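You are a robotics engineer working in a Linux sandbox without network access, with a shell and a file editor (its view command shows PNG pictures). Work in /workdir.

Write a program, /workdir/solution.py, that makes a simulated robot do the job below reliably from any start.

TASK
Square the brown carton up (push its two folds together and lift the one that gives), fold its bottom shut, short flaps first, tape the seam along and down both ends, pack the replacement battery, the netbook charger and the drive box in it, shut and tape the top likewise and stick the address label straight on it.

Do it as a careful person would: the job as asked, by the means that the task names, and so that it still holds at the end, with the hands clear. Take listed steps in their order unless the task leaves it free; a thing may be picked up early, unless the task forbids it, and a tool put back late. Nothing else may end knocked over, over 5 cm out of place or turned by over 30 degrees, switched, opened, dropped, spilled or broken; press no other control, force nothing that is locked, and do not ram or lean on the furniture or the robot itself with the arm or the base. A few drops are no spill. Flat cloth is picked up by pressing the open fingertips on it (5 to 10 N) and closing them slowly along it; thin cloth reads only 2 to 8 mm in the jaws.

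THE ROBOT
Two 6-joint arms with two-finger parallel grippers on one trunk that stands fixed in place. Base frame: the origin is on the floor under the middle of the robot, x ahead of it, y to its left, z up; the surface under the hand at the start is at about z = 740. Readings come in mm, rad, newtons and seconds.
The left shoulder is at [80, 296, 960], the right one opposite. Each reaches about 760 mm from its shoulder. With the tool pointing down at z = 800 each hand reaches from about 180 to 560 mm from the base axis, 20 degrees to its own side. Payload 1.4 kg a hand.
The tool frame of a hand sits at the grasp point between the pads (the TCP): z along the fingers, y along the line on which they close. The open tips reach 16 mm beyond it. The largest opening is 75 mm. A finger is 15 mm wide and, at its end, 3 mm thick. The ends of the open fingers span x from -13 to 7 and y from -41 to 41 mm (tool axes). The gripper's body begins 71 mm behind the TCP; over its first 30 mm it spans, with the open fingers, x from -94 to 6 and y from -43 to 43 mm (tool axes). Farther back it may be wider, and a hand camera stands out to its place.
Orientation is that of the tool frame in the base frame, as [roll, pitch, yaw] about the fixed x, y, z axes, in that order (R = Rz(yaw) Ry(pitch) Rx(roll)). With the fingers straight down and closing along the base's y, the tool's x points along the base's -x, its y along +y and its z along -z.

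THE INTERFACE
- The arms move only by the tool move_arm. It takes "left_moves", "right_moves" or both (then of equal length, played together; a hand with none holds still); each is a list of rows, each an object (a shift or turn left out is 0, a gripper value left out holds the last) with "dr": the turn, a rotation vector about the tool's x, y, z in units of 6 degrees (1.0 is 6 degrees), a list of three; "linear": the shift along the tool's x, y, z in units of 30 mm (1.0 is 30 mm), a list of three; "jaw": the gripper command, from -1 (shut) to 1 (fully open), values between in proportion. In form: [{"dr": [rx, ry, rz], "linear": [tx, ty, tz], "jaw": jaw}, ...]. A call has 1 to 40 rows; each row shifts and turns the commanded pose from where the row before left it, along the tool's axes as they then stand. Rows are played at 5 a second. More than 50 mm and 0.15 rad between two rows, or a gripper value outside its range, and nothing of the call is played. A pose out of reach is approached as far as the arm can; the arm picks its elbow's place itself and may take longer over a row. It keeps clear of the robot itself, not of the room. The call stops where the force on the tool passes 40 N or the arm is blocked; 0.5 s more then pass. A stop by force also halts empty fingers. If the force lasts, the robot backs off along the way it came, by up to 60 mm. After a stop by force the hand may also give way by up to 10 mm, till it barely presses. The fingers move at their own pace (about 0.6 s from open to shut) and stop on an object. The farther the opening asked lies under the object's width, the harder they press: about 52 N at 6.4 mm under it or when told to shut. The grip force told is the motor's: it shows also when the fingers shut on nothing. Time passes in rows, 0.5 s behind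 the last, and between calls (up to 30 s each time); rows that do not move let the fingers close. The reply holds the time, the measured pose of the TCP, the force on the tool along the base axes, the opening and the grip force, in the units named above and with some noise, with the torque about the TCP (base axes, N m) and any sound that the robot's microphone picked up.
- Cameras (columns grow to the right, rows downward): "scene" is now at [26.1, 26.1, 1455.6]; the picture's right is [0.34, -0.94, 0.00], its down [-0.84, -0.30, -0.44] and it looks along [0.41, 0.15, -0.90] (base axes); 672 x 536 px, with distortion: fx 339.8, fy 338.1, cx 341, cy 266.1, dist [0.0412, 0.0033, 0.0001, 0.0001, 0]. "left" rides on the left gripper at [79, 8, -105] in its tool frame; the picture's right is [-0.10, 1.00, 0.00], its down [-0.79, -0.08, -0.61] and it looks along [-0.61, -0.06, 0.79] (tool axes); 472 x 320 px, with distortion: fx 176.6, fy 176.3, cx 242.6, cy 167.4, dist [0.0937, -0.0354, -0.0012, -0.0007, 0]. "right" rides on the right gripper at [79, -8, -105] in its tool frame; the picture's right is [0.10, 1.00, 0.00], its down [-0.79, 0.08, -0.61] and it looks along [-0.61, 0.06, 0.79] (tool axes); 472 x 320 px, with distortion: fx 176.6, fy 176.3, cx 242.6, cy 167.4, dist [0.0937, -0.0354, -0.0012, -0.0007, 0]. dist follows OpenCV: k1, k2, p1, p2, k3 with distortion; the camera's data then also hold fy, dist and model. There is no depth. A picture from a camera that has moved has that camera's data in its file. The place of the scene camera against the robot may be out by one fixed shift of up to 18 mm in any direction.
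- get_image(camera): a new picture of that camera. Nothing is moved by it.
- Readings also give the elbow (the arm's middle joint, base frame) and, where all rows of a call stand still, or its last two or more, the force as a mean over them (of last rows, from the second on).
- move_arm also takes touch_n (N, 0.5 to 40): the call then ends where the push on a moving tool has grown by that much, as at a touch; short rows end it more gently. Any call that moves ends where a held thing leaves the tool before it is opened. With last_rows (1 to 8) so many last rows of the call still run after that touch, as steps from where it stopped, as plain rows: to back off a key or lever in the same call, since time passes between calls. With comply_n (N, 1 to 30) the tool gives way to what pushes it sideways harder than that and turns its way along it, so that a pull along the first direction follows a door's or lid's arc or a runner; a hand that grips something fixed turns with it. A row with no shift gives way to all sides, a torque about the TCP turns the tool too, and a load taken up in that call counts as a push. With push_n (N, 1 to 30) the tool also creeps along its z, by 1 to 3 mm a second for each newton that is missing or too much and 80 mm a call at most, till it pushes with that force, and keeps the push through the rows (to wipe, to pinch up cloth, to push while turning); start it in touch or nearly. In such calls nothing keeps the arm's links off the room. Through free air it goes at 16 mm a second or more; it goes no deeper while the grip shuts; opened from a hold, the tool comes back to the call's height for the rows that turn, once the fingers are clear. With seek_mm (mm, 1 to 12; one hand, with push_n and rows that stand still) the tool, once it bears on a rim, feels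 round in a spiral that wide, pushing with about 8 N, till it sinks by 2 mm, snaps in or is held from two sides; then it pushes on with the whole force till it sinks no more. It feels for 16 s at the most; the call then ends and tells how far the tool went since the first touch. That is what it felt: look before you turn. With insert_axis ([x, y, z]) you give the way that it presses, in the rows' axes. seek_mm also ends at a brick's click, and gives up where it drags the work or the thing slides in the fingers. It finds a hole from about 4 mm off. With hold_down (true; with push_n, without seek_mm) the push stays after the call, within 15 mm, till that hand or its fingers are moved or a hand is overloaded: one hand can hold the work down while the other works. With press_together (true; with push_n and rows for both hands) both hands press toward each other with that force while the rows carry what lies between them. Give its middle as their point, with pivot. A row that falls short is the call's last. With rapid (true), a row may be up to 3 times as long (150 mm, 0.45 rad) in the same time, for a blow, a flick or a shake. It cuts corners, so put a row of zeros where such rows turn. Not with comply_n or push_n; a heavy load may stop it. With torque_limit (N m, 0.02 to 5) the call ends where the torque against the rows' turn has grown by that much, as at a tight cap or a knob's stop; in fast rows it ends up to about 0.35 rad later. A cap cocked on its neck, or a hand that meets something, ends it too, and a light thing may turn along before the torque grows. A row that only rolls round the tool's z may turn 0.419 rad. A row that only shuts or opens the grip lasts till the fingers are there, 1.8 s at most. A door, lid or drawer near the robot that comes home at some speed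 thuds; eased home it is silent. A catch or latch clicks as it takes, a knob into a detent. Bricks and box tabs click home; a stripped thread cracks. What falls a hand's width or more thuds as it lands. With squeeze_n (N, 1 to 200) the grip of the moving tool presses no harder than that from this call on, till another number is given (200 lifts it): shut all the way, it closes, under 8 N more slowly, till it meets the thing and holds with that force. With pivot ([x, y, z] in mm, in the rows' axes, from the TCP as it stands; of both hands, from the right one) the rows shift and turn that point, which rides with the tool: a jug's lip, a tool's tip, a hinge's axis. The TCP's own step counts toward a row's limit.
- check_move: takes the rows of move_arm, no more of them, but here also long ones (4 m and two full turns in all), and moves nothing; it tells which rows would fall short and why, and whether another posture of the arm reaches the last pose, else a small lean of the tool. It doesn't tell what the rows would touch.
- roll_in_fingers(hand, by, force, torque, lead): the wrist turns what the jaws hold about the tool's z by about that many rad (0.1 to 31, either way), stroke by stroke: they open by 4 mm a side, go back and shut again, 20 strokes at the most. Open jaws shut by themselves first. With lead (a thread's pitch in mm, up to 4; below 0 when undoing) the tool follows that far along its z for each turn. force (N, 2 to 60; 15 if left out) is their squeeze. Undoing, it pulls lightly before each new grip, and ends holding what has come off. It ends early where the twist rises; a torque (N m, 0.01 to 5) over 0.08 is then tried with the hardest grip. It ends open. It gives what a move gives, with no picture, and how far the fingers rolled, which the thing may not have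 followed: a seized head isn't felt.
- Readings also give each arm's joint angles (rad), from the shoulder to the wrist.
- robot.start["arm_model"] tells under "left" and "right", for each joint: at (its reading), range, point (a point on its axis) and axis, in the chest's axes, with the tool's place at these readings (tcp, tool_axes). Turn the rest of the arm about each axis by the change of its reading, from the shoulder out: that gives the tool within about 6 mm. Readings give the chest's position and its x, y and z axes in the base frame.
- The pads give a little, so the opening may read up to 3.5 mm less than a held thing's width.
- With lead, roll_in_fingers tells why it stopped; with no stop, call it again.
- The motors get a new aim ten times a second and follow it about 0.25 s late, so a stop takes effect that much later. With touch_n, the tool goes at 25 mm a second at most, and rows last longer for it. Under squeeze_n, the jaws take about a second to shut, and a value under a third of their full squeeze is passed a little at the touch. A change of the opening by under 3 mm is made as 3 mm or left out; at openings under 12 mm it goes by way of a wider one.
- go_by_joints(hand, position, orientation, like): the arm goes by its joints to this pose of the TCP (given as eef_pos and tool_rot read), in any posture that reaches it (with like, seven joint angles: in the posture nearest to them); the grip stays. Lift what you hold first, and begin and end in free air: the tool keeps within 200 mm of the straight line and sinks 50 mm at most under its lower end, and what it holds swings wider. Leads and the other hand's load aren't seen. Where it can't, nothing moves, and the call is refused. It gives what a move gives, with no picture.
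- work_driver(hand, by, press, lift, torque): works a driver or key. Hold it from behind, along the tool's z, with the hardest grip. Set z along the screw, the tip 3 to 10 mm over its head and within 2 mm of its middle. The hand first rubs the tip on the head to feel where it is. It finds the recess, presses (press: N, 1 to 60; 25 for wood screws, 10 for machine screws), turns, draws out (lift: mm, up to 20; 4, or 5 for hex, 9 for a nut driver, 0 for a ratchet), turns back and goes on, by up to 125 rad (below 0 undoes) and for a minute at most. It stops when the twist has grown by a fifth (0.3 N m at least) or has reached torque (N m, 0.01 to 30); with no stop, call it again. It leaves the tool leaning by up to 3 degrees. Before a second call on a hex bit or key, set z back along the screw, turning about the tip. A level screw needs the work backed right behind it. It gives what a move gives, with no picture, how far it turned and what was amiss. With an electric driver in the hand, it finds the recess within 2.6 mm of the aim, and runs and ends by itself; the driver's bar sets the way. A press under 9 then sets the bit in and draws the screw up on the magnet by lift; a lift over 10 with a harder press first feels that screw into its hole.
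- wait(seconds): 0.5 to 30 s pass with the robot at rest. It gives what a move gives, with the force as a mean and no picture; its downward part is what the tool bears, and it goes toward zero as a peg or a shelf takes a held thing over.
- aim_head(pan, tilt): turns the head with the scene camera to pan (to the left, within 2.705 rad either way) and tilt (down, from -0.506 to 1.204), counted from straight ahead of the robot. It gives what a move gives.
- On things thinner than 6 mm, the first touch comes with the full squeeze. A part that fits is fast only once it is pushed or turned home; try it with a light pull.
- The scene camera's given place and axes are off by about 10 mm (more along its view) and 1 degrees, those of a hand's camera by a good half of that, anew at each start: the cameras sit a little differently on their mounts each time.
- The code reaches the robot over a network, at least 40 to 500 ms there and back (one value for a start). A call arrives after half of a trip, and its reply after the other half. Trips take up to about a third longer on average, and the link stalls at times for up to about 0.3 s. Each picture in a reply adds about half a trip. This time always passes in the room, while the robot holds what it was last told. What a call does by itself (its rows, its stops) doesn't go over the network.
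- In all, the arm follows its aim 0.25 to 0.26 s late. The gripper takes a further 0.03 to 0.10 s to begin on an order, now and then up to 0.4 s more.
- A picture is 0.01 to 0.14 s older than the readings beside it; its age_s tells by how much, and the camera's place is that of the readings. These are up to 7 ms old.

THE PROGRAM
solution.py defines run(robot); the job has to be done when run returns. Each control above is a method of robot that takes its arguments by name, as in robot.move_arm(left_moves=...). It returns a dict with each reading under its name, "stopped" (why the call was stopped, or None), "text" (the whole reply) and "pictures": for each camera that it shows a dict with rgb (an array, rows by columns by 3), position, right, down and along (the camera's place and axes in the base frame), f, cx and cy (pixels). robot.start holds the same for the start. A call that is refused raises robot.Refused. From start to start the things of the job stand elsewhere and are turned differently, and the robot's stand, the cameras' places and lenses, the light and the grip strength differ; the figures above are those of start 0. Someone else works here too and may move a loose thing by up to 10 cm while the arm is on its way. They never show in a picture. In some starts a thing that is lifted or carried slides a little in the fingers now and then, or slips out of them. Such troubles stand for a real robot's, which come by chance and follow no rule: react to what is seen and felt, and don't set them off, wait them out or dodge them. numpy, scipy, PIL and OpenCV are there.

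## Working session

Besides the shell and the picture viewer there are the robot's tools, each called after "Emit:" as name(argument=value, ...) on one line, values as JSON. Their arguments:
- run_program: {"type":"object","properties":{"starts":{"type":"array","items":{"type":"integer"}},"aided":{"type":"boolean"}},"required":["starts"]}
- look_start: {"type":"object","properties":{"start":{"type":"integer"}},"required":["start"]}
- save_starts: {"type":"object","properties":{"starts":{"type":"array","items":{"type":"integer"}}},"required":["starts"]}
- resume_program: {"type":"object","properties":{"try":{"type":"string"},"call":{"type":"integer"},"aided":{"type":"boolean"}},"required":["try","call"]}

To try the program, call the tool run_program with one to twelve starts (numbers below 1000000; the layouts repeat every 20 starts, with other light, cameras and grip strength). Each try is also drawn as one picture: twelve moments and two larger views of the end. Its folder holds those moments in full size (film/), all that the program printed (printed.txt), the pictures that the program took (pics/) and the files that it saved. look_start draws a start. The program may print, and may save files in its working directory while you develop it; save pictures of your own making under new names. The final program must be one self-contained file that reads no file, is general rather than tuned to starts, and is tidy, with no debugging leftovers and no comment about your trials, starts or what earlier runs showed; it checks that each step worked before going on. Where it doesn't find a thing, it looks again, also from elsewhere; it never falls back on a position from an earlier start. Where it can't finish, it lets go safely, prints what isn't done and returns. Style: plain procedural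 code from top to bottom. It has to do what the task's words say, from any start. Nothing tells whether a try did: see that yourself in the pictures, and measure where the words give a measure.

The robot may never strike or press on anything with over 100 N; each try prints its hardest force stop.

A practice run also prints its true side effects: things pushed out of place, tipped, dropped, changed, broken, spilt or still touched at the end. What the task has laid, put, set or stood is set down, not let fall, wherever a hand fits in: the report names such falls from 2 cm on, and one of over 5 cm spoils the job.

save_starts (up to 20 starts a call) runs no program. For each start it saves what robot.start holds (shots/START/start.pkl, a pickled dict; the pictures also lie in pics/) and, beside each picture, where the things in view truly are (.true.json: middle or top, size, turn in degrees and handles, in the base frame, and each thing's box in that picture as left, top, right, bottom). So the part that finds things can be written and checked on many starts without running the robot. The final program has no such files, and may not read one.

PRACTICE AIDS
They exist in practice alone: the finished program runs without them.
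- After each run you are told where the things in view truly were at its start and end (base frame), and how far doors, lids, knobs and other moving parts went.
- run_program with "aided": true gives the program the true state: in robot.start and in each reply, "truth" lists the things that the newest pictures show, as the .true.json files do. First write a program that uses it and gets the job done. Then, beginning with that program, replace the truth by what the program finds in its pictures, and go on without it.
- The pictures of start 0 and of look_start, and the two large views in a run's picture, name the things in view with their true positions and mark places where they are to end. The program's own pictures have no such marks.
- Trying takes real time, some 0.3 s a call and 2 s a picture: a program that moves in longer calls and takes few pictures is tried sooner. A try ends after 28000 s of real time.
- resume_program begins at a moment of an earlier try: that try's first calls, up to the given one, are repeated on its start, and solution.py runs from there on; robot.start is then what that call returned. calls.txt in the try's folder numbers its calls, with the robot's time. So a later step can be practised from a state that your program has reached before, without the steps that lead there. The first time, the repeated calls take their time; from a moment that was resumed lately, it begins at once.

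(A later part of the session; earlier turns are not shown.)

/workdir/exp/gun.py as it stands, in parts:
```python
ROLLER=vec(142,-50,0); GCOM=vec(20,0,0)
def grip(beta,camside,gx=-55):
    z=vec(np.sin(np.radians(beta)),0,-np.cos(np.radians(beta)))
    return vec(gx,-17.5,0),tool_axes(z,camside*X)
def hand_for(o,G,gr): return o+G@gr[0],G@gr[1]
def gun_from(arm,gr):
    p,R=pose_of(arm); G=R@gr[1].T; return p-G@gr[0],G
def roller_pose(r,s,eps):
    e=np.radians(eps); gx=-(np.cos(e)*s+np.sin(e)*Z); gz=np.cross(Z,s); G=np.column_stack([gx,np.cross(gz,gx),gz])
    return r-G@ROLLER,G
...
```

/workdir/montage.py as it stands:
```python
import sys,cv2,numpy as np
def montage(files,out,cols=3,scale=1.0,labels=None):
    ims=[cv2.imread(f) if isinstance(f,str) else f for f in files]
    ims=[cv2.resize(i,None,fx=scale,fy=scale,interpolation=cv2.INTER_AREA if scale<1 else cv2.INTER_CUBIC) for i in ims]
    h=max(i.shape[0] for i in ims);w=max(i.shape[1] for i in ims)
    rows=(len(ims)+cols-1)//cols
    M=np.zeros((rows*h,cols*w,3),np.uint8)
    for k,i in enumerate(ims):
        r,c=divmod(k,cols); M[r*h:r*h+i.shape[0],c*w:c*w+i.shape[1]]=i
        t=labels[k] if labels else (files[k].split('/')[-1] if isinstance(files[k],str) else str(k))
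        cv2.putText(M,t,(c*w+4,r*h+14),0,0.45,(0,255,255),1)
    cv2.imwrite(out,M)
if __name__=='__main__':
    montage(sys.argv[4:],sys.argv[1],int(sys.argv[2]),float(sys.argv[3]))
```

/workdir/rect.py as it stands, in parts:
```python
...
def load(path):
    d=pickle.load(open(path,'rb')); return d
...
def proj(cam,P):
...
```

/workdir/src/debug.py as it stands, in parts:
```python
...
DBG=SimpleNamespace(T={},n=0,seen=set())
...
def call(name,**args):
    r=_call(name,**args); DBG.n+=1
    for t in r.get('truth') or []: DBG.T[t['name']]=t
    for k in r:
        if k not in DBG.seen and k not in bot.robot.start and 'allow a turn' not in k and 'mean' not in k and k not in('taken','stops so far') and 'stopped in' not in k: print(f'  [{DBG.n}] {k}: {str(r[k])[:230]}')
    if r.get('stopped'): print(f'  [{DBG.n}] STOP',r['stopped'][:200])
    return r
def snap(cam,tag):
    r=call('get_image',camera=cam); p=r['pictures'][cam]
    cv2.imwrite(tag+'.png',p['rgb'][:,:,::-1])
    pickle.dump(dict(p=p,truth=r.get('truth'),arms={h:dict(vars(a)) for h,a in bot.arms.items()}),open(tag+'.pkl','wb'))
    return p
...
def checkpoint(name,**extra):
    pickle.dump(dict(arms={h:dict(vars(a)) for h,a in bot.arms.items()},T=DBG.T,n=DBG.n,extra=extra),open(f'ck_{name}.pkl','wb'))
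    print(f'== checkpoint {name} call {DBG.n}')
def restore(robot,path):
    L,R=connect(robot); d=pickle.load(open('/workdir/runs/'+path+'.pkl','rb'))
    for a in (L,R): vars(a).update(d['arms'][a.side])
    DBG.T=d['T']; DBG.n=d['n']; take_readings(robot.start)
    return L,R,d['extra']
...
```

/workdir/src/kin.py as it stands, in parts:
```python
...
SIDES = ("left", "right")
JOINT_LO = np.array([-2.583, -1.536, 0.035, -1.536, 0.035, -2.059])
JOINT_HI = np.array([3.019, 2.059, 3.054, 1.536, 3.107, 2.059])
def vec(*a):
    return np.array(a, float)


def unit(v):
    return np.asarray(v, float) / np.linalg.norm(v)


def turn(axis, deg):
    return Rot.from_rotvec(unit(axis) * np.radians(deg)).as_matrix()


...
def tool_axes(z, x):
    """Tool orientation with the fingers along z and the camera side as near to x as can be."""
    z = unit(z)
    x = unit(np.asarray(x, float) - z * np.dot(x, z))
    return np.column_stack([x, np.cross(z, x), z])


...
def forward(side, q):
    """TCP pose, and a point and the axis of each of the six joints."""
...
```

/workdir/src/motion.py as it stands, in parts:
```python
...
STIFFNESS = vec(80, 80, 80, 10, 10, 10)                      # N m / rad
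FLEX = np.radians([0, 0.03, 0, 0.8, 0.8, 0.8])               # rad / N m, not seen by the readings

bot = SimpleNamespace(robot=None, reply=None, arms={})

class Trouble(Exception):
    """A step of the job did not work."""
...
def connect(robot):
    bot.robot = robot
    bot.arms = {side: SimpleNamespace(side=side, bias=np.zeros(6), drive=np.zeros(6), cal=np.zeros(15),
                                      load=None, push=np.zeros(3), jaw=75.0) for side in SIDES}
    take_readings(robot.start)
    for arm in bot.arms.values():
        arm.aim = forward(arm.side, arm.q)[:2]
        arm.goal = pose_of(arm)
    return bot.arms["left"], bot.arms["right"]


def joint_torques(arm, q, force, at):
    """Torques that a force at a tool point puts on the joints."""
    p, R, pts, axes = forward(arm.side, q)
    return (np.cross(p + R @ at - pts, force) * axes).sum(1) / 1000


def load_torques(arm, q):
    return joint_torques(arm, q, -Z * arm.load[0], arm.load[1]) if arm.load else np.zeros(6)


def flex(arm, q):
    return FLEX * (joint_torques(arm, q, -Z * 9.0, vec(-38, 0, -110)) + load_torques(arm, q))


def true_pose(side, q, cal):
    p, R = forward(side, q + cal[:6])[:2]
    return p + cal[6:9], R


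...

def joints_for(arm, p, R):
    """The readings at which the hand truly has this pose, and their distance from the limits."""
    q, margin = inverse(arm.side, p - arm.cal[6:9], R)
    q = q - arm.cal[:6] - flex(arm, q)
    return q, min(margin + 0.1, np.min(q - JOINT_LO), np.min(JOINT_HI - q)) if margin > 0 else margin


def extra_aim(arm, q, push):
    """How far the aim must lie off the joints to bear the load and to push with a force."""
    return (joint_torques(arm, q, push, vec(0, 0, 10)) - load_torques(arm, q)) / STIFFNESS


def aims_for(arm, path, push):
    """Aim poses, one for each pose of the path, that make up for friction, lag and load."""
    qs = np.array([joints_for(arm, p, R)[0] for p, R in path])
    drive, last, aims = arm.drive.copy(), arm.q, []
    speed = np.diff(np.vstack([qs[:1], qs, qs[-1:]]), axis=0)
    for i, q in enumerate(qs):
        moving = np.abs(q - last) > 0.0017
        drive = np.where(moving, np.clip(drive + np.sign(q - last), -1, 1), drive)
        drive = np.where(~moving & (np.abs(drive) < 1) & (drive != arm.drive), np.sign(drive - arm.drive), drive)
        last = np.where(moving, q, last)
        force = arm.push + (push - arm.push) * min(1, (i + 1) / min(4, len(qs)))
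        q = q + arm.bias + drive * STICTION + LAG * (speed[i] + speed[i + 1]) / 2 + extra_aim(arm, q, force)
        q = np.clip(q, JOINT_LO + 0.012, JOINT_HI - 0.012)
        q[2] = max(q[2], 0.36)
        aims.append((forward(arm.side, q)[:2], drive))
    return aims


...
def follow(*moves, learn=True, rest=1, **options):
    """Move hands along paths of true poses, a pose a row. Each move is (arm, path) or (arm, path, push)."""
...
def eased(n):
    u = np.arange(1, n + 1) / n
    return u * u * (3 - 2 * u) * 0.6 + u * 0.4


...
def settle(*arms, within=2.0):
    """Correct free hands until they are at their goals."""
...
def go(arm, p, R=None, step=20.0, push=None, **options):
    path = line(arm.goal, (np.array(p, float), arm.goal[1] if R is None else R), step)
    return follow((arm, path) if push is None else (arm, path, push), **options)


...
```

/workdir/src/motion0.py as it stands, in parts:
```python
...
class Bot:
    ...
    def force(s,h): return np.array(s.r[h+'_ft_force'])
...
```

Emit:
run_program(starts=[3], aided=true)

```text
start 3: the program ran to its end; ended at 83 s after 52 calls; force stops 0; side effects: tape gun is still touched; picture: runs/017_start3/film.png
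truly, at the start (base frame, mm): brown carton middle [420.0, -30.0, 742.0], turned -90.0 degrees; replacement battery middle [490.0, 289.0, 749.0], turned -27.0 degrees; brown carton inside top [380.0, -30.0, 813.0], turned -90.0 degrees; netbook charger middle [488.0, 151.0, 754.0], turned -9.0 degrees; drive box middle [614.0, 28.0, 751.0], turned 123.0 degrees; address label middle [650.0, -190.0, 815.0], turned -90.0 degrees; brown carton back bottom flap middle [339.0, -170.0, 751.0], turned to 0.0 degrees (shut 90.0, open 0.0); brown carton front bottom flap middle [339.0, -30.0, 742.0], turned to 0.0 degrees (shut 90.0, open 0.0); brown carton back wall middle [420.0, -170.0, 751.0], turned to 178.0 degrees (shut 90.0, open 0.0); brown carton left bottom flap middle [343.0, 10.0, 748.0], turned to 0.0 degrees (shut 90.0, open 0.0); brown carton left wall middle [420.0, 10.0, 748.0], turned to 2.0 degrees (shut 90.0, open 0.0); brown carton back top flap middle [501.0, -170.0, 751.0], turned to 0.0 degrees (shut 90.0, open 0.0); brown carton front top flap middle [501.0, -30.0, 742.0], turned to 0.0 degrees (shut 90.0, open 0.0); brown carton left top flap middle [497.0, 10.0, 748.0], turned to 0.0 degrees (shut 90.0, open 0.0); red tape gun middle [464.0, -406.0, 769.0], turned 10.0 degrees; label feeder middle [676.0, -190.0, 777.0], turned -90.0 degrees
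truly, at the end (base frame, mm): replacement battery middle [490.0, 289.0, 749.0], turned -27.0 degrees; brown carton inside top [380.0, -30.0, 813.0], turned -90.0 degrees; netbook charger middle [488.0, 151.0, 754.0], turned -9.0 degrees; drive box middle [614.0, 28.0, 751.0], turned 123.0 degrees; address label middle [650.0, -190.0, 815.0], turned -90.0 degrees; red tape gun middle [475.0, -180.0, 943.0], turned -58.0 degrees; brown carton back top flap middle [501.0, -170.0, 751.0], turned to 0.0 degrees (shut 90.0, open 0.0); brown carton back wall middle [420.0, -170.0, 751.0], turned to 178.0 degrees (shut 90.0, open 0.0); brown carton front top flap middle [501.0, -30.0, 742.0], turned to 0.0 degrees (shut 90.0, open 0.0); brown carton left top flap middle [497.0, 10.0, 748.0], turned to 0.0 degrees (shut 90.0, open 0.0); brown carton left wall middle [420.0, 10.0, 748.0], turned to 2.0 degrees (shut 90.0, open 0.0); brown carton back bottom flap middle [339.0, -170.0, 751.0], turned to 0.0 degrees (shut 90.0, open 0.0); brown carton front bottom flap middle [339.0, -30.0, 742.0], turned to 0.0 degrees (shut 90.0, open 0.0); brown carton left bottom flap middle [343.0, 10.0, 748.0], turned to 0.0 degrees (shut 90.0, open 0.0); label feeder middle [676.0, -190.0, 777.0], turned -90.0 degrees; carton leaflet middle [809.0, 120.0, 873.0], turned -90.0 degrees
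truly, parts that move: brown carton back bottom flap turns from 90 (shut) to 0 (open) degrees: 0 at the start, 0 to 0 on the way, 0 at the end; brown carton front bottom flap turns from 90 (shut) to 0 (open) degrees: 0 at the start, 0 to 0 on the way, 0 at the end; brown carton back wall turns from 90 (shut) to 0 (open) degrees: 178 at the start, 178 to 178 on the way, 178 at the end; brown carton left bottom flap turns from 90 (shut) to 0 (open) degrees: 0 at the start, 0 to 0 on the way, 0 at the end; brown carton left wall turns from 90 (shut) to 0 (open) degrees: 2 at the start, 2 to 2 on the way, 2 at the end; brown carton back top flap turns from 90 (shut) to 0 (open) degrees: 0 at the start, 0 to 0 on the way, 0 at the end; brown carton front top flap turns from 90 (shut) to 0 (open) degrees: 0 at the start, 0 to 0 on the way, 0 at the end; brown carton left top flap turns from 90 (shut) to 0 (open) degrees: 0 at the start, 0 to 0 on the way, 0 at the end
0], 'size': [307.0, 125.0, 58.0], 'yaw': 48.0, 'tilt': 0, 'foot_top_z': [740.0, 798.0], 'handles': [[432.0, -503.0, 769.0]]}
#41 hover roller s,n,z [ 2.  16.5 88.8] eps 60 F [-0.3  2.8 -2. ] w 21.7
[ 458.  -180.  1001.3] {'name': 'red tape gun', 'centre': [462.0, -177.0, 1006.0], 'size': [307.0, 125.0, 58.0], 'yaw': -62.0, 'tilt': 89, 'foot_top_z': [841.0, 1171.0], 'handles': [[433.0, -124.0, 1079.0]]}
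== checkpoint a call 41
  [42] right hand out of reach, approached as far as the arm can: row 10 (row 10: the arm would meet the other arm; short by 5.0 mm and 0.017 rad)
#42 near roller s,n,z [-13.   -2.5  26.2] eps 58 F [-0.6  4.2  3.5] w 21.7
  [44] right hand out of reach, approached as far as the arm can: row 1 (row 1: the arm would meet the other arm; short by 16.0 mm and 0.07 rad)
#44 press roller s,n,z [-13.   -5.5  26.2] eps 58 F [1.3 6.  2.4] w 21.7
  [46] right hand out of reach, approached as far as the arm can: row 1 (row 1: the arm would meet the other arm; short by 30.0 mm and 0.122 rad)
#46 roll20 roller s,n,z [-13.   -6.3  26.2] eps 58 F [0.3 6.7 2.3] w 21.7
#46  carton [420.0, -30.0, 742.0] -90.0 0 bbf:0 btf:0 bw:178 fbf:0 ftf:0 lbf:0 ltf:0 lw:2 rbf:0 rw:2
  [47] right hand out of reach, approached as far as the arm can: row 1 (row 1: the arm would meet the other arm; short by 28.0 mm and 0.122 rad)
#47 roll40 roller s,n,z [-13.3  -6.3  26.3] eps 58 F [0.3 5.8 2.4] w 21.7
#47  carton [420.0, -30.0, 742.0] -90.0 0 bbf:0 btf:0 bw:178 fbf:0 ftf:0 lbf:0 ltf:0 lw:2 rbf:0 rw:2
  [48] right hand out of reach, approached as far as the arm can: row 1 (row 1: the arm would meet the other arm; short by 31.0 mm and 0.122 rad)
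#48 roll60 roller s,n,z [-13.2  -6.4  26.1] eps 58 F [1.1 6.3 2.6] w 21.7
#48  carton [420.0, -30.0, 742.0] -90.0 0 bbf:0 btf:0 bw:178 fbf:0 ftf:0 lbf:0 ltf:0 lw:2 rbf:0 rw:2
  [49] right hand out of reach, approached as far as the arm can: row 1 (row 1: the arm would meet the other arm; short by 21.0 mm and 0.105 rad)
#49 roll80 roller s,n,z [-13.3  -6.7  26.2] eps 58 F [0.8 5.6 1.9] w 21.7
#49  carton [420.0, -30.0, 742.0] -90.0 0 bbf:0 btf:0 bw:178 fbf:0 ftf:0 lbf:0 ltf:0 lw:2 rbf:0 rw:2
  [50] right hand out of reach, approached as far as the arm can: row 1 (row 1: the arm would meet the other arm; short by 32.0 mm and 0.122 rad)
#50 roll110 roller s,n,z [-13.2  -7.1  26.3] eps 58 F [1.  5.9 2.2] w 21.7
#50  carton [420.0, -30.0, 742.0] -90.0 0 bbf:0 btf:0 bw:178 fbf:0 ftf:0 lbf:0 ltf:0 lw:2 rbf:0 rw:2
== checkpoint b call 52
```

```bash
cd /workdir && cat > tmp/body.py <<'EOF'
exec(open('rect.py').read())
HAND=np.array([(-3,0,8,9),(-8,0,-12,16),(-18,0,-35,25),(-30,0,-58,36),(-12,22,-86,26),(-12,-22,-86,26),(-72,22,-86,26),(-72,-22,-86,26),(-44,0,-125,36),(20,0,-125,10),(50,0,-120,10),(84,0,-113,20)],float)
def spheres(side,q):
    p,R,pts,ax=forward(side,q)
    H=np.c_[p+HAND[:,:3]@R.T,HAND[:,3]]
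    A=[(*pts[4],42),(*pts[3],42)]+[(*(pts[3]+(pts[2]-pts[3])*u),38) for u in (.2,.4,.6,.8)]+[(*pts[2],55)]+[(*(pts[2]+(pts[1]-pts[2])*u),45) for u in (.25,.5,.75,1)]
    return np.vstack([H,A])
ims=[]
for f in ('runs/017_start3/s1.pkl','runs/011_start3/s1.pkl'):
    d=load(f); p=d['p']; cam=(np.array(p['position']),np.column_stack([p['right'],p['down'],p['along']]),p)
    k=2; im=cv2.resize(p['rgb'][:,:,::-1],None,fx=k,fy=k,interpolation=cv2.INTER_CUBIC); im=(255*(im/255.)**.6).astype('u1')
    S={s:spheres(s,d['arms'][s]['q']) for s in SIDES}
    for s in SIDES:
        for c in S[s]:
            uv=proj(cam,c[None,:3])[0]; r=c[3]*p['f']/((c[:3]-cam[0])@cam[1][:,2])
            cv2.circle(im,tuple(np.int32(uv*k)),int(r*k),(0,255,0),1)
    a,b=S['left'],S['right']; D=np.linalg.norm(a[:,None,:3]-b[None,:,:3],axis=2)-a[:,None,3]-b[None,:,3]; print(D.min(),np.unravel_index(D.argmin(),D.shape))
    ims.append(im[150:760,250:1100] if '017' in f else im[250:860,300:1150])
cv2.imwrite('tmp/m.png',np.hstack(ims))
EOF
python3 tmp/body.py
```

```text
21.402329299844077 (np.int64(6), np.int64(0))
172.8019963709978 (np.int64(5), np.int64(4))
```

View /workdir/tmp/m.png

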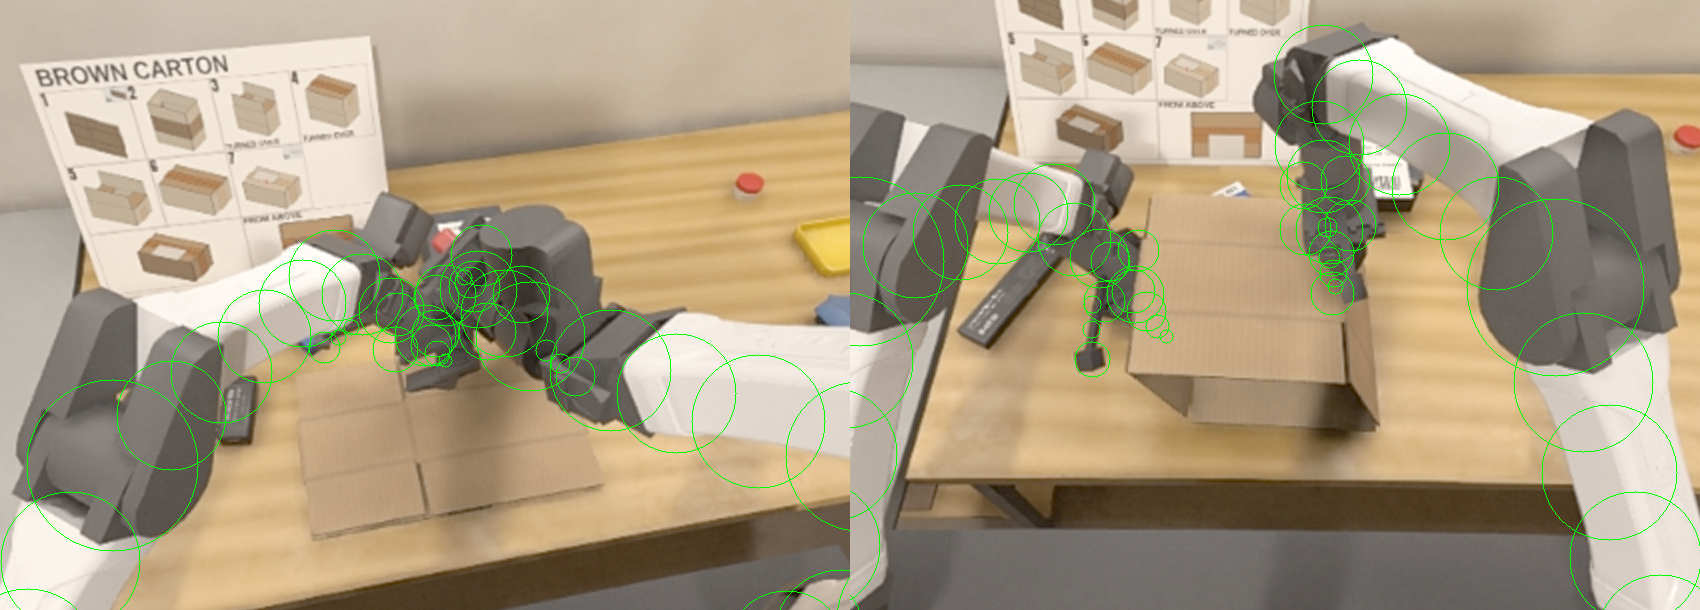

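```bash
cd /workdir && cat > src/room.py <<'EOF'

# ---------------------------------------------------------------- keeping clear of things

TABLE = 740.0
HAND = np.array([(-12, 22, -86, 26), (-12, -22, -86, 26), (-72, 22, -86, 26), (-72, -22, -86, 26), (-44, 0, -125, 36),
                 (20, 0, -128, 10), (48, 0, -124, 10), (86, 0, -114, 21)], float)     # balls: tool x, y, z, radius
FINGER = np.array([(-3, 2, 10, 6), (-5, 3, -3, 8), (-10, 5, -20, 12), (-16, 8, -38, 16), (-10, 14, -58, 17),
                   (-40, 10, -60, 15)], float)
CHEST = (vec(0, 0, 700), np.eye(3), vec(160, 425, 200))
NECK = (vec(0, 0, 1200), np.eye(3), vec(45, 45, 300))
room = {}       # name: list of boxes, each (middle, axes, half sizes)


def carried(p, R, balls):
    return np.c_[p + balls[:, :3] @ R.T, balls[:, 3]]


def body(arm, q, jaw=None):
    """Balls that cover the fingers (the first twelve), the hand, the arm and what the hand holds."""
    p, R, pts, axes = forward(arm.side, q + arm.cal[:6])
    finger = FINGER + vec(0, (arm.jaw if jaw is None else jaw) / 2, 0, 0)
    hand = carried(p, R, np.vstack([finger, finger * vec(1, -1, 1, 1), HAND]))
    along = turn(axes[2], np.degrees(np.arctan2(60, 245))) @ unit(pts[3] - pts[2])
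    motor = pts[4] + 50 * axes[4] * (1 if arm.side == "left" else -1)
    links = [(*pts[4], 40), (*motor, 36), (*pts[2], 55)]
    links += [(*(pts[3] - along * d), 42) for d in range(0, 251, 50)]
    links += [(*(pts[2] + (pts[1] - pts[2]) * u), 45) for u in (0.25, 0.5)]
    balls = np.vstack([hand, links] + ([carried(p, R, arm.holds)] if len(arm.holds) else []))
    balls[:, :3] += arm.cal[6:9]
    return balls


def box_gap(balls, box):
    d = np.abs((balls[:, :3] - box[0]) @ box[1]) - box[2]
    return np.linalg.norm(np.maximum(d, 0), axis=1) + np.minimum(d.max(1), 0) - balls[:, 3]


def ball_gap(a, b):
    return (np.linalg.norm(a[:, None, :3] - b[None, :, :3], axis=2) - a[:, None, 3] - b[None, :, 3]).min(1)


def other(arm):
    return bot.arms["right" if arm.side == "left" else "left"]


def gaps(balls, partner=None, skip=()):
    """Each ball's distance from the table, the things on it, the trunk and the other arm."""
    gap = np.minimum(box_gap(balls, CHEST), box_gap(balls, NECK))
    if "table" not in skip:
        gap = np.minimum(gap, balls[:, 2] - balls[:, 3] - TABLE)
    for name, boxes in room.items():
        if name not in skip:
            for box in boxes:
                gap = np.minimum(gap, box_gap(balls, box))
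    if partner is not None:
        gap = np.minimum(gap, ball_gap(balls, partner) - 25)
    return gap


def ease_of(arm, pose, touching=(), partner=None, jaw=None):
    """How comfortable a pose is: the least of its clearance in mm and its joints' room in degrees.

    The fingers and what they hold may be at the things named in touching."""
    q, margin = joints_for(arm, *pose)
    if margin < 0:
        return np.degrees(margin) - 50
    balls = body(arm, q, jaw)
    partner = body(other(arm), other(arm).q) if partner is None else partner
    gap = gaps(balls, partner)
    if touching:
        near = np.r_[0:12, len(balls) - len(arm.holds):len(balls)]
        gap[near] = gaps(balls[near], partner, touching)
    return min(gap.min(), np.degrees(margin) * 1.5)


def joint_steps(vias, step):
    """Joint angles along straight legs from via to via, about step rad apart."""
    qs = []
    for a, b in zip(vias, vias[1:]):
        size = np.abs((b - a) * vec(1.5, 1.5, 1.2, 1, 1, 0.7)).max()
        qs += [a + (b - a) * u for u in eased(int(np.ceil(size / step)) + 1)]
    return qs


def route(arm, goal, want=30.0):
    """Joint angles along a way to the goal angles that keeps clear, or None."""
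    start = joints_for(arm, *arm.goal)[0]
    partner = body(other(arm), other(arm).q)
    ends = [gaps(body(arm, q), partner) for q in (start, goal)]

    def lack(a, b):
        worst = 0.0
        for q in joint_steps([a, b], 0.09):
            allowed = [np.minimum(gap - 3 + 25 * np.abs(q - end).max(), want) for gap, end in zip(ends, (start, goal))]
            worst = max(worst, (np.minimum(*allowed) - gaps(body(arm, q), partner)).max())
            if worst > best[0]:
                break
        return worst

    best = (1e9, None)
    chance = np.random.default_rng(0)
    up = vec(0, -0.3, -0.1, 0.1, 0, 0)
    for trial in range(300):
        if trial == 0:
            vias = []
        elif trial < 8:
            vias = [(start + goal) / 2 + up * trial / 2] if trial % 2 else [start + up * trial / 3, goal + up * trial / 3]
        else:
            spread = min(0.15 + trial / 300, 0.7)
            vias = [start + (goal - start) * u + up * chance.uniform(0, 2) + chance.normal(0, spread, 6)
                    for u in ((0.5,), (0.15, 0.85))[trial % 2]]
        vias = [start] + [np.clip(q, np.maximum(JOINT_LO + 0.1, vec(-9, -9, 0.45, -9, -9, -9)), JOINT_HI - 0.1)
                          for q in vias] + [goal]
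        worst = 0.0
        for a, b in zip(vias, vias[1:]):
            if worst < best[0]:
                worst = max(worst, lack(a, b))
        if worst < best[0]:
            best = (worst, vias)
        if best[0] <= trial / 12 or (trial > 200 and best[0] < want - 8):
            break
    return joint_steps(best[1], 0.085) if best[0] < want - 8 else None


def travel(arm, pose, **options):
    """Take a hand through free air to a pose."""
    goal, margin = joints_for(arm, *pose)
    qs = route(arm, goal) if margin > 0 else None
    if qs is None:
        raise Trouble("the %s arm finds no free way" % arm.side)
    stopped = follow((arm, [true_pose(arm.side, q + flex(arm, q), arm.cal) for q in qs], np.zeros(3)), **options)
    if stopped:
        raise Trouble("the %s arm was stopped on its way: %s" % (arm.side, stopped))


def park(arm):
    q = vec(-0.95, 0.0, 1.25, 1.2, np.pi / 2, 0)
    travel(arm, true_pose(arm.side, q, arm.cal))
EOF
sed -i 's/load=None, push=np.zeros(3), jaw=75.0)/load=None, holds=(), push=np.zeros(3), jaw=75.0)/' src/motion.py
cat > mk.sh <<'EOF'
#!/bin/bash
cat src/kin.py src/motion.py src/room.py src/debug.py "$@" > solution.py
EOF
cat >> src/debug.py <<'EOF'
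def truth_room():
    for n,t in DBG.T.items():
        if 'size' in t and 'centre' in t and 'brown' not in n:
            room[n]=[(np.array(t['centre']),turn(Z,t['yaw']),np.array(t['size'])/2)]
    room.setdefault('carton leaflet',[(vec(809,120,873),turn(Z,-90),vec(210,97,133))])
def view_pose(arm,cam,target,lift=0.3):
    sg=1 if arm.side=='left' else -1
    al=unit(vec(-0.61,-0.06*sg,0.79)); dn=unit(vec(-0.79,-0.08*sg,-0.61)); C=tool_axes(al-lift*dn,dn); d=unit(target-cam); best=None
    for a in range(-180,180,15):
        R=turn(d,a)@tool_axes(d,Z+0.01*X)@C.T; pose=(cam-R@vec(79,8*sg,-105),R); e=ease_of(arm,pose)
        if best is None or e>best[0]: best=(e,pose)
    return best
def look(arm,cam,target,tag,**k):
    e,pose=view_pose(arm,np.array(cam,float),np.array(target,float),**k)
    if e<8: print('bad view',tag,round(e)); return
    travel(arm,pose); call('wait',seconds=0.6); snap(arm.side,tag)
EOF
sed -i 's/for a in (L,R): vars(a).update(d\[.arms.\]\[a.side\])/for a in (L,R): vars(a).update(d["arms"][a.side])\n    room.update(d.get("room",{}))/; s/T=DBG.T,n=DBG.n,extra=extra)/T=DBG.T,n=DBG.n,extra=extra,room=room)/' src/debug.py
cat >> exp/gun.py <<'EOF'
GUN_BALLS=np.array([(x,-17.5,0,18) for x in range(-140,-20,22)]+[(35+28*np.cos(a),9+28*np.sin(a),0,36) for a in np.arange(6)*np.pi/3]+[(105,-20,z,18) for z in(-15,15)]+[(142,-50,z,13) for z in(-17,0,17)],float)
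def hold_gun(R,gr):
    R.holds=np.c_[(GUN_BALLS[:,:3]-gr[0])@gr[1],GUN_BALLS[:,3]]; room.pop('red tape gun',None)
EOF
cat > exp/e16.py <<'EOF'
def run(robot):
    L,R,_=restore(robot,'017_start3/ck_a'); truth_room(); gr=grip(30,1); hold_gun(R,gr)
    s=np.cross(Z,turn(Z,30)@X); r0=vec(480,-200,752.5+12)
    P=lambda r,e: hand_for(*roller_pose(r,s,e),gr)
    go(L,L.goal[0]+Y*150+Z*40)
    def rep(tag):
        o,G=gun_from(R,gr); r=o+G@ROLLER-r0
        print(f'#{DBG.n}',tag,'roller s,n,z',vec(r@s,r@np.cross(Z,s),r[2]),'eps %.0f'%np.degrees(np.arcsin(-G[2,0])),'F',vec(R.force@s,R.force@np.cross(Z,s),R.force[2]),'w',R.width)
    q0=R.q; R.q=joints_for(R,*P(r0+s*110,60))[0]
    c=max(((min(25,view_pose(L,vec(x,y,z),vec(450,-150,770),0.4)[0])-np.linalg.norm(vec(x-450,y+150,z-770))/20,x,y,z) for x in (520,580,640) for y in (-60,0,60,120) for z in (810,850,900))); print(c)
    R.q=q0
    look(L,c[1:],(450,-150,770),'l0',lift=0.4)
    go(R,*P(r0+Z*10,60),step=10); settle(R); rep('near'); snap('left','l1')
    go(R,*P(r0-Z*30,60),step=5,learn=False); rep('press'); snap('left','l2')
    for d in (20,40,60,80,110):
        go(R,*P(r0-Z*30+s*d,60),step=5,learn=False); rep('roll%d'%d); print(DBG.T['brown carton back wall']['centre'])
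    snap('left','l3'); snap('scene','s1')
    checkpoint('b')
EOF
./mk.sh exp/gun.py exp/e16.py
```

```text
(no output)
```

Emit:
resume_program(try="017_start3", call=41, aided=true)

```text
start 3: the program ran to its end; ended at 100 s after 18 calls; force stops 0; side effects: tape gun is still touched; picture: runs/018_start3/film.png
truly, at the start (base frame, mm): brown carton middle [420.0, -30.0, 742.0], turned -90.0 degrees; replacement battery middle [490.0, 289.0, 749.0], turned -27.0 degrees; brown carton inside top [380.0, -30.0, 813.0], turned -90.0 degrees; netbook charger middle [488.0, 151.0, 754.0], turned -9.0 degrees; drive box middle [614.0, 28.0, 751.0], turned 123.0 degrees; address label middle [650.0, -190.0, 815.0], turned -90.0 degrees; brown carton back bottom flap middle [339.0, -170.0, 751.0], turned to 0.0 degrees (shut 90.0, open 0.0); brown carton front bottom flap middle [339.0, -30.0, 742.0], turned to 0.0 degrees (shut 90.0, open 0.0); brown carton back wall middle [420.0, -170.0, 751.0], turned to 178.0 degrees (shut 90.0, open 0.0); brown carton left bottom flap middle [343.0, 10.0, 748.0], turned to 0.0 degrees (shut 90.0, open 0.0); brown carton left wall middle [420.0, 10.0, 748.0], turned to 2.0 degrees (shut 90.0, open 0.0); brown carton back top flap middle [501.0, -170.0, 751.0], turned to 0.0 degrees (shut 90.0, open 0.0); brown carton front top flap middle [501.0, -30.0, 742.0], turned to 0.0 degrees (shut 90.0, open 0.0); brown carton left top flap middle [497.0, 10.0, 748.0], turned to 0.0 degrees (shut 90.0, open 0.0); red tape gun middle [464.0, -406.0, 769.0], turned 10.0 degrees; label feeder middle [676.0, -190.0, 777.0], turned -90.0 degrees
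truly, at the end (base frame, mm): replacement battery middle [490.0, 289.0, 749.0], turned -27.0 degrees; brown carton inside top [380.0, -30.0, 813.0], turned -90.0 degrees; netbook charger middle [488.0, 151.0, 754.0], turned -9.0 degrees; drive box middle [614.0, 28.0, 751.0], turned 123.0 degrees; address label middle [650.0, -190.0, 815.0], turned -90.0 degrees; red tape gun middle [426.0, -80.0, 912.0], turned -52.0 degrees; brown carton left top flap middle [497.0, 10.0, 748.0], turned to 0.0 degrees (shut 90.0, open 0.0); brown carton left wall middle [420.0, 10.0, 748.0], turned to 2.0 degrees (shut 90.0, open 0.0); brown carton front top flap middle [501.0, -30.0, 742.0], turned to 0.0 degrees (shut 90.0, open 0.0); brown carton left bottom flap middle [343.0, 10.0, 748.0], turned to 0.0 degrees (shut 90.0, open 0.0); brown carton front bottom flap middle [339.0, -30.0, 742.0], turned to -0.0 degrees (shut 90.0, open 0.0); brown carton back top flap middle [501.0, -170.0, 750.0], turned to 0.4 degrees (shut 90.0, open 0.0); brown carton back wall middle [420.0, -170.0, 751.0], turned to 178.0 degrees (shut 90.0, open 0.0); brown carton back bottom flap middle [339.0, -170.0, 751.0], turned to 0.0 degrees (shut 90.0, open 0.0); label feeder middle [676.0, -190.0, 777.0], turned -90.0 degrees; carton leaflet middle [809.0, 120.0, 873.0], turned -90.0 degrees
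truly, parts that move: brown carton back bottom flap turns from 90 (shut) to 0 (open) degrees: 0 at the start, 0 to 0 on the way, 0 at the end; brown carton front bottom flap turns from 90 (shut) to 0 (open) degrees: 0 at the start, 0 to 0 on the way, -0 at the end; brown carton back wall turns from 90 (shut) to 0 (open) degrees: 178 at the start, 178 to 178 on the way, 178 at the end; brown carton left bottom flap turns from 90 (shut) to 0 (open) degrees: 0 at the start, 0 to 0 on the way, 0 at the end; brown carton left wall turns from 90 (shut) to 0 (open) degrees: 2 at the start, 2 to 2 on the way, 2 at the end; brown carton back top flap turns from 90 (shut) to 0 (open) degrees: 0 at the start, 0 to 0.4 on the way, 0.4 at the end; brown carton front top flap turns from 90 (shut) to 0 (open) degrees: 0 at the start, 0 to 0 on the way, 0 at the end; brown carton left top flap turns from 90 (shut) to 0 (open) degrees: 0 at the start, 0 to 0 on the way, 0 at the end
(np.float64(10.491381871453092), 520, 120, 850)
#49 near roller s,n,z [ 0.  -1.2 11. ] eps 60 F [-0.2 -6.1 -3.8] w 21.7
#51 press roller s,n,z [ -6.2 -23.7  -7.6] eps 59 F [ 1.  -0.3  3.4] w 21.7
#53 roll20 roller s,n,z [  6.7 -18.4  -7.5] eps 58 F [-1.9  5.  -1.4] w 21.7
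[420.0, -170.0, 750.0]
#54 roll40 roller s,n,z [ 25.9 -17.5  -6.3] eps 58 F [-2.2  5.4 -0.6] w 21.7
[420.0, -170.0, 750.0]
#55 roll60 roller s,n,z [ 44.3 -17.6  -5.4] eps 58 F [-2.7  5.6 -0.7] w 21.7
[420.0, -170.0, 750.0]
#56 roll80 roller s,n,z [ 64.9 -18.7  -4.5] eps 58 F [-2.8  5.2 -0.5] w 21.7
[420.0, -170.0, 751.0]
#57 roll110 roller s,n,z [ 97.5 -17.9  -3.5] eps 58 F [-3.1  5.2  0.1] w 21.7
[420.0, -170.0, 751.0]
== checkpoint b call 59
```

```bash
cd /workdir && python3 montage.py tmp/m.png 3 1.1 runs/018_start3/l[123].png
```

```text
(no output)
```

View /workdir/tmp/m.png

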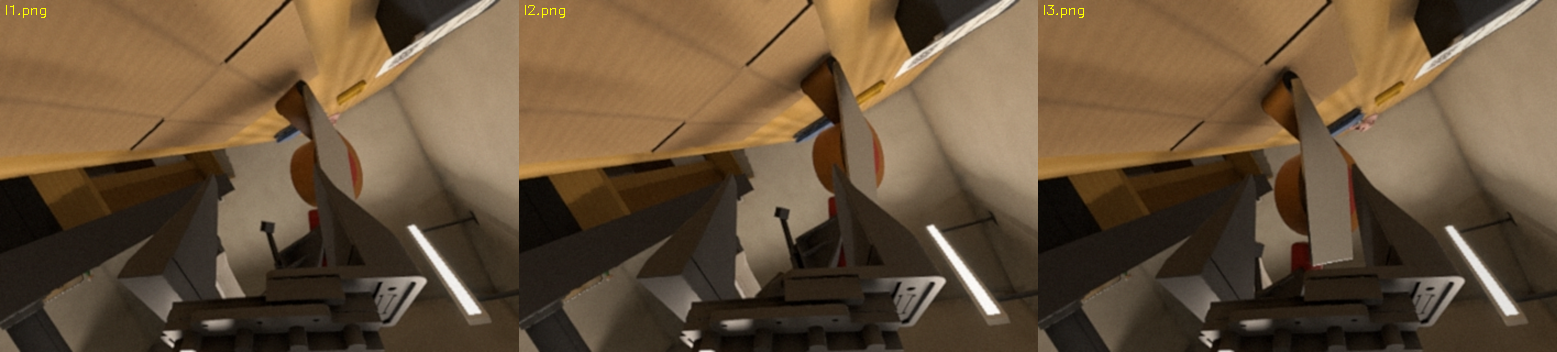

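```bash
cd /workdir && python3 - <<'EOF'
s=open('src/motion.py').read()
s=s.replace("load=None, holds=(), push=np.zeros(3), jaw=75.0)","load=None, holds=(), push=np.zeros(3), point=TIP, jaw=75.0)")
s=s.replace("bot = SimpleNamespace(robot","TIP = vec(-3, 0, 16)                                         # between the fingertips, in the tool's axes\n\nbot = SimpleNamespace(robot")
s=s.replace('''def load_torques(arm, q):
    return joint_torques(arm, q, -Z * arm.load[0], arm.load[1]) if arm.load else np.zeros(6)


def flex(arm, q):
    return FLEX * (joint_torques(arm, q, -Z * 9.0, vec(-38, 0, -110)) + load_torques(arm, q))
''','''def outer_torques(arm, q, push):
    """Torques on the joints from what the hand carries and from what it pushes on."""
    torques = joint_torques(arm, q, -push, arm.point) if push.any() else np.zeros(6)
    return torques + joint_torques(arm, q, -Z * arm.load[0], arm.load[1]) if arm.load else torques


def flex(arm, q, push=None):
    own_weight = joint_torques(arm, q, -Z * 9.0, vec(-38, 0, -110))
    return FLEX * (own_weight + outer_torques(arm, q, arm.push if push is None else push))
''')
s=s.replace("def joints_for(arm, p, R):","def joints_for(arm, p, R, push=None):").replace("q = q - arm.cal[:6] - flex(arm, q)\n","q = q - arm.cal[:6] - flex(arm, q, push)\n")
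s=s.replace("    return (joint_torques(arm, q, push, vec(0, 0, 10)) - load_torques(arm, q)) / STIFFNESS","    return -outer_torques(arm, q, push) / STIFFNESS")
s=s.replace('''    qs = np.array([joints_for(arm, p, R)[0] for p, R in path])
''','''    pushes = [arm.push + (push - arm.push) * min(1, (i + 1) / min(4, len(path))) for i in range(len(path))]
    qs = np.array([joints_for(arm, p, R, force)[0] for (p, R), force in zip(path, pushes)])
''')
s=s.replace('''        force = arm.push + (push - arm.push) * min(1, (i + 1) / min(4, len(qs)))
''','').replace("extra_aim(arm, q, force)\n        q = np.clip","extra_aim(arm, q, pushes[i])\n        q = np.clip")
open('src/motion.py','w').write(s)
EOF
cat > exp/e17.py <<'EOF'
def run(robot):
    L,R,_=restore(robot,'017_start3/ck_a'); truth_room(); gr=grip(30,1); hold_gun(R,gr); R.point=gr[1].T@(ROLLER-gr[0])
    s=np.cross(Z,turn(Z,30)@X); r0=vec(480,-200,752.5+12)
    P=lambda r,e: hand_for(*roller_pose(r,s,e),gr)
    go(L,L.goal[0]+Y*150+Z*40)
    def rep(tag):
        o,G=gun_from(R,gr); r=o+G@ROLLER-r0
        print(f'#{DBG.n}',tag,'roller s,n,z',vec(r@s,r@np.cross(Z,s),r[2]),'eps %.0f lean %.1f'%(np.degrees(np.arcsin(-G[2,0])),np.degrees(G[2,2])),'F',vec(R.force@s,R.force@np.cross(Z,s),R.force[2]),'w',R.width,'truth-model',np.array(DBG.T['red tape gun']['centre'])-o,DBG.T['red tape gun']['tilt'],DBG.T['red tape gun']['yaw'])
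    look(L,(560,90,860),(460,-150,770),'l0',lift=0.4)
    go(R,*P(r0+Z*10,60),step=10); settle(R); rep('near'); snap('left','l1')
    go(R,*P(r0-Z*5,60),step=5,push=-Z*4,learn=False); rep('touch')
    follow((R,[R.goal]*5,-Z*12),learn=False); rep('press'); snap('left','l2')
    for d in (20,40,60,80,110):
        go(R,*P(r0-Z*5+s*d,60),step=5,learn=False); rep('roll%d'%d)
    snap('left','l3'); snap('scene','s1')
    checkpoint('b')
EOF
./mk.sh exp/gun.py exp/e17.py
```

```text
(no output)
```

Emit:
resume_program(try="017_start3", call=41, aided=true)

```text
start 3: the program ran to its end; ended at 100 s after 18 calls; force stops 0; side effects: tape gun is still touched; picture: runs/019_start3/film.png
truly, at the start (base frame, mm): brown carton middle [420.0, -30.0, 742.0], turned -90.0 degrees; replacement battery middle [490.0, 289.0, 749.0], turned -27.0 degrees; brown carton inside top [380.0, -30.0, 813.0], turned -90.0 degrees; netbook charger middle [488.0, 151.0, 754.0], turned -9.0 degrees; drive box middle [614.0, 28.0, 751.0], turned 123.0 degrees; address label middle [650.0, -190.0, 815.0], turned -90.0 degrees; brown carton back bottom flap middle [339.0, -170.0, 751.0], turned to 0.0 degrees (shut 90.0, open 0.0); brown carton front bottom flap middle [339.0, -30.0, 742.0], turned to 0.0 degrees (shut 90.0, open 0.0); brown carton back wall middle [420.0, -170.0, 751.0], turned to 178.0 degrees (shut 90.0, open 0.0); brown carton left bottom flap middle [343.0, 10.0, 748.0], turned to 0.0 degrees (shut 90.0, open 0.0); brown carton left wall middle [420.0, 10.0, 748.0], turned to 2.0 degrees (shut 90.0, open 0.0); brown carton back top flap middle [501.0, -170.0, 751.0], turned to 0.0 degrees (shut 90.0, open 0.0); brown carton front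 top flap middle [501.0, -30.0, 742.0], turned to 0.0 degrees (shut 90.0, open 0.0); brown carton left top flap middle [497.0, 10.0, 748.0], turned to 0.0 degrees (shut 90.0, open 0.0); red tape gun middle [464.0, -406.0, 769.0], turned 10.0 degrees; label feeder middle [676.0, -190.0, 777.0], turned -90.0 degrees
truly, at the end (base frame, mm): replacement battery middle [490.0, 289.0, 749.0], turned -27.0 degrees; brown carton inside top [380.0, -30.0, 813.0], turned -90.0 degrees; netbook charger middle [488.0, 151.0, 754.0], turned -9.0 degrees; drive box middle [614.0, 28.0, 751.0], turned 123.0 degrees; address label middle [650.0, -190.0, 815.0], turned -90.0 degrees; red tape gun middle [412.0, -104.0, 909.0], turned -65.0 degrees; brown carton left top flap middle [497.0, 10.0, 748.0], turned to -0.0 degrees (shut 90.0, open 0.0); brown carton front top flap middle [501.0, -30.0, 742.0], turned to 0.1 degrees (shut 90.0, open 0.0); brown carton left wall middle [420.0, 10.0, 748.0], turned to 2.0 degrees (shut 90.0, open 0.0); brown carton back top flap middle [501.0, -170.0, 750.0], turned to 0.3 degrees (shut 90.0, open 0.0); brown carton left bottom flap middle [343.0, 10.0, 748.0], turned to 0.0 degrees (shut 90.0, open 0.0); brown carton front bottom flap middle [339.0, -30.0, 742.0], turned to -0.0 degrees (shut 90.0, open 0.0); brown carton back wall middle [420.0, -170.0, 751.0], turned to 178.0 degrees (shut 90.0, open 0.0); brown carton back bottom flap middle [339.0, -170.0, 751.0], turned to 0.0 degrees (shut 90.0, open 0.0); label feeder middle [676.0, -190.0, 777.0], turned -90.0 degrees; carton leaflet middle [809.0, 120.0, 873.0], turned -90.0 degrees
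truly, parts that move: brown carton back bottom flap turns from 90 (shut) to 0 (open) degrees: 0 at the start, 0 to 0 on the way, 0 at the end; brown carton front bottom flap turns from 90 (shut) to 0 (open) degrees: 0 at the start, 0 to 0 on the way, -0 at the end; brown carton back wall turns from 90 (shut) to 0 (open) degrees: 178 at the start, 178 to 178 on the way, 178 at the end; brown carton left bottom flap turns from 90 (shut) to 0 (open) degrees: 0 at the start, 0 to 0 on the way, 0 at the end; brown carton left wall turns from 90 (shut) to 0 (open) degrees: 2 at the start, 2 to 2 on the way, 2 at the end; brown carton back top flap turns from 90 (shut) to 0 (open) degrees: 0 at the start, 0 to 0.3 on the way, 0.3 at the end; brown carton front top flap turns from 90 (shut) to 0 (open) degrees: 0 at the start, 0 to 0.1 on the way, 0.1 at the end; brown carton left top flap turns from 90 (shut) to 0 (open) degrees: 0 at the start, 0 to 0 on the way, -0 at the end
#48 near roller s,n,z [-2.3  0.7 10.6] eps 60 lean 0.2 F [ 1.  -5.9 -4. ] w 21.7 truth-model [3.1 5.5 4.1] 92 -57.0
#50 touch roller s,n,z [ 3.9 -2.6 -5.8] eps 61 lean -0.8 F [0.2 0.7 5.7] w 21.7 truth-model [3.6 1.6 4. ] 92 -56.0
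#51 press roller s,n,z [ 0.  -4.6 -3.4] eps 60 lean -1.1 F [0.3 2.7 7.4] w 21.7 truth-model [1.  4.6 1.9] 92 -57.0
#53 roll20 roller s,n,z [ 6.9  3.8 -3.7] eps 58 lean 0.3 F [-1.9  2.9  6.4] w 21.7 truth-model [1.7 2.  1.2] 91 -61.0
#54 roll40 roller s,n,z [17.6 10.8 -3.2] eps 57 lean 0.9 F [-3.6  2.4  6.9] w 21.7 truth-model [1.9 1.1 1.6] 90 -63.0
#55 roll60 roller s,n,z [31.2 15.2 -2.6] eps 56 lean 1.4 F [-3.6  2.5  6.8] w 21.7 truth-model [2.2 1.7 1.6] 90 -64.0
#56 roll80 roller s,n,z [46.9 18.3 -2.4] eps 55 lean 1.7 F [-4.2  2.1  7.3] w 21.7 truth-model [2.5 2.  1.8] 90 -64.0
#57 roll110 roller s,n,z [74.8 20.9 -1.4] eps 55 lean 2.1 F [-4.9  3.2  8.1] w 21.7 truth-model [1.7 2.3 1.3] 89 -65.0
== checkpoint b call 59
```

```bash
cd /workdir && python3 montage.py tmp/m.png 2 1.3 runs/019_start3/l[23].png
```

```text
(no output)
```

View /workdir/tmp/m.png

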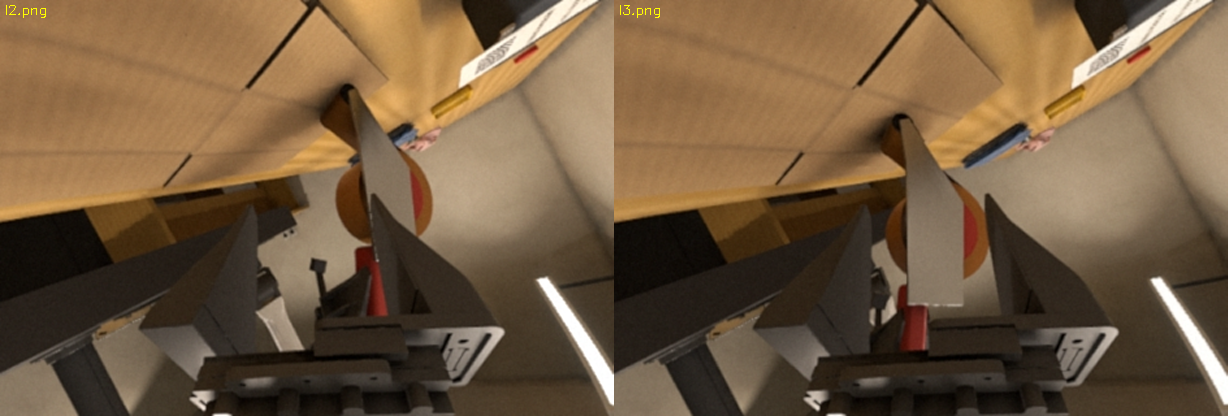

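```bash
cd /workdir && python3 -c "
import cv2,numpy as np
a=cv2.imread('runs/019_start3/l3.png')[30:150,160:320]; b=cv2.imread('runs/019_start3/l1.png')[20:140,200:360]
cv2.imwrite('tmp/m.png',cv2.resize(np.hstack([a,b]),None,fx=4,fy=4,interpolation=cv2.INTER_CUBIC)[::-1,::-1])"
```

```text
(no output)
```

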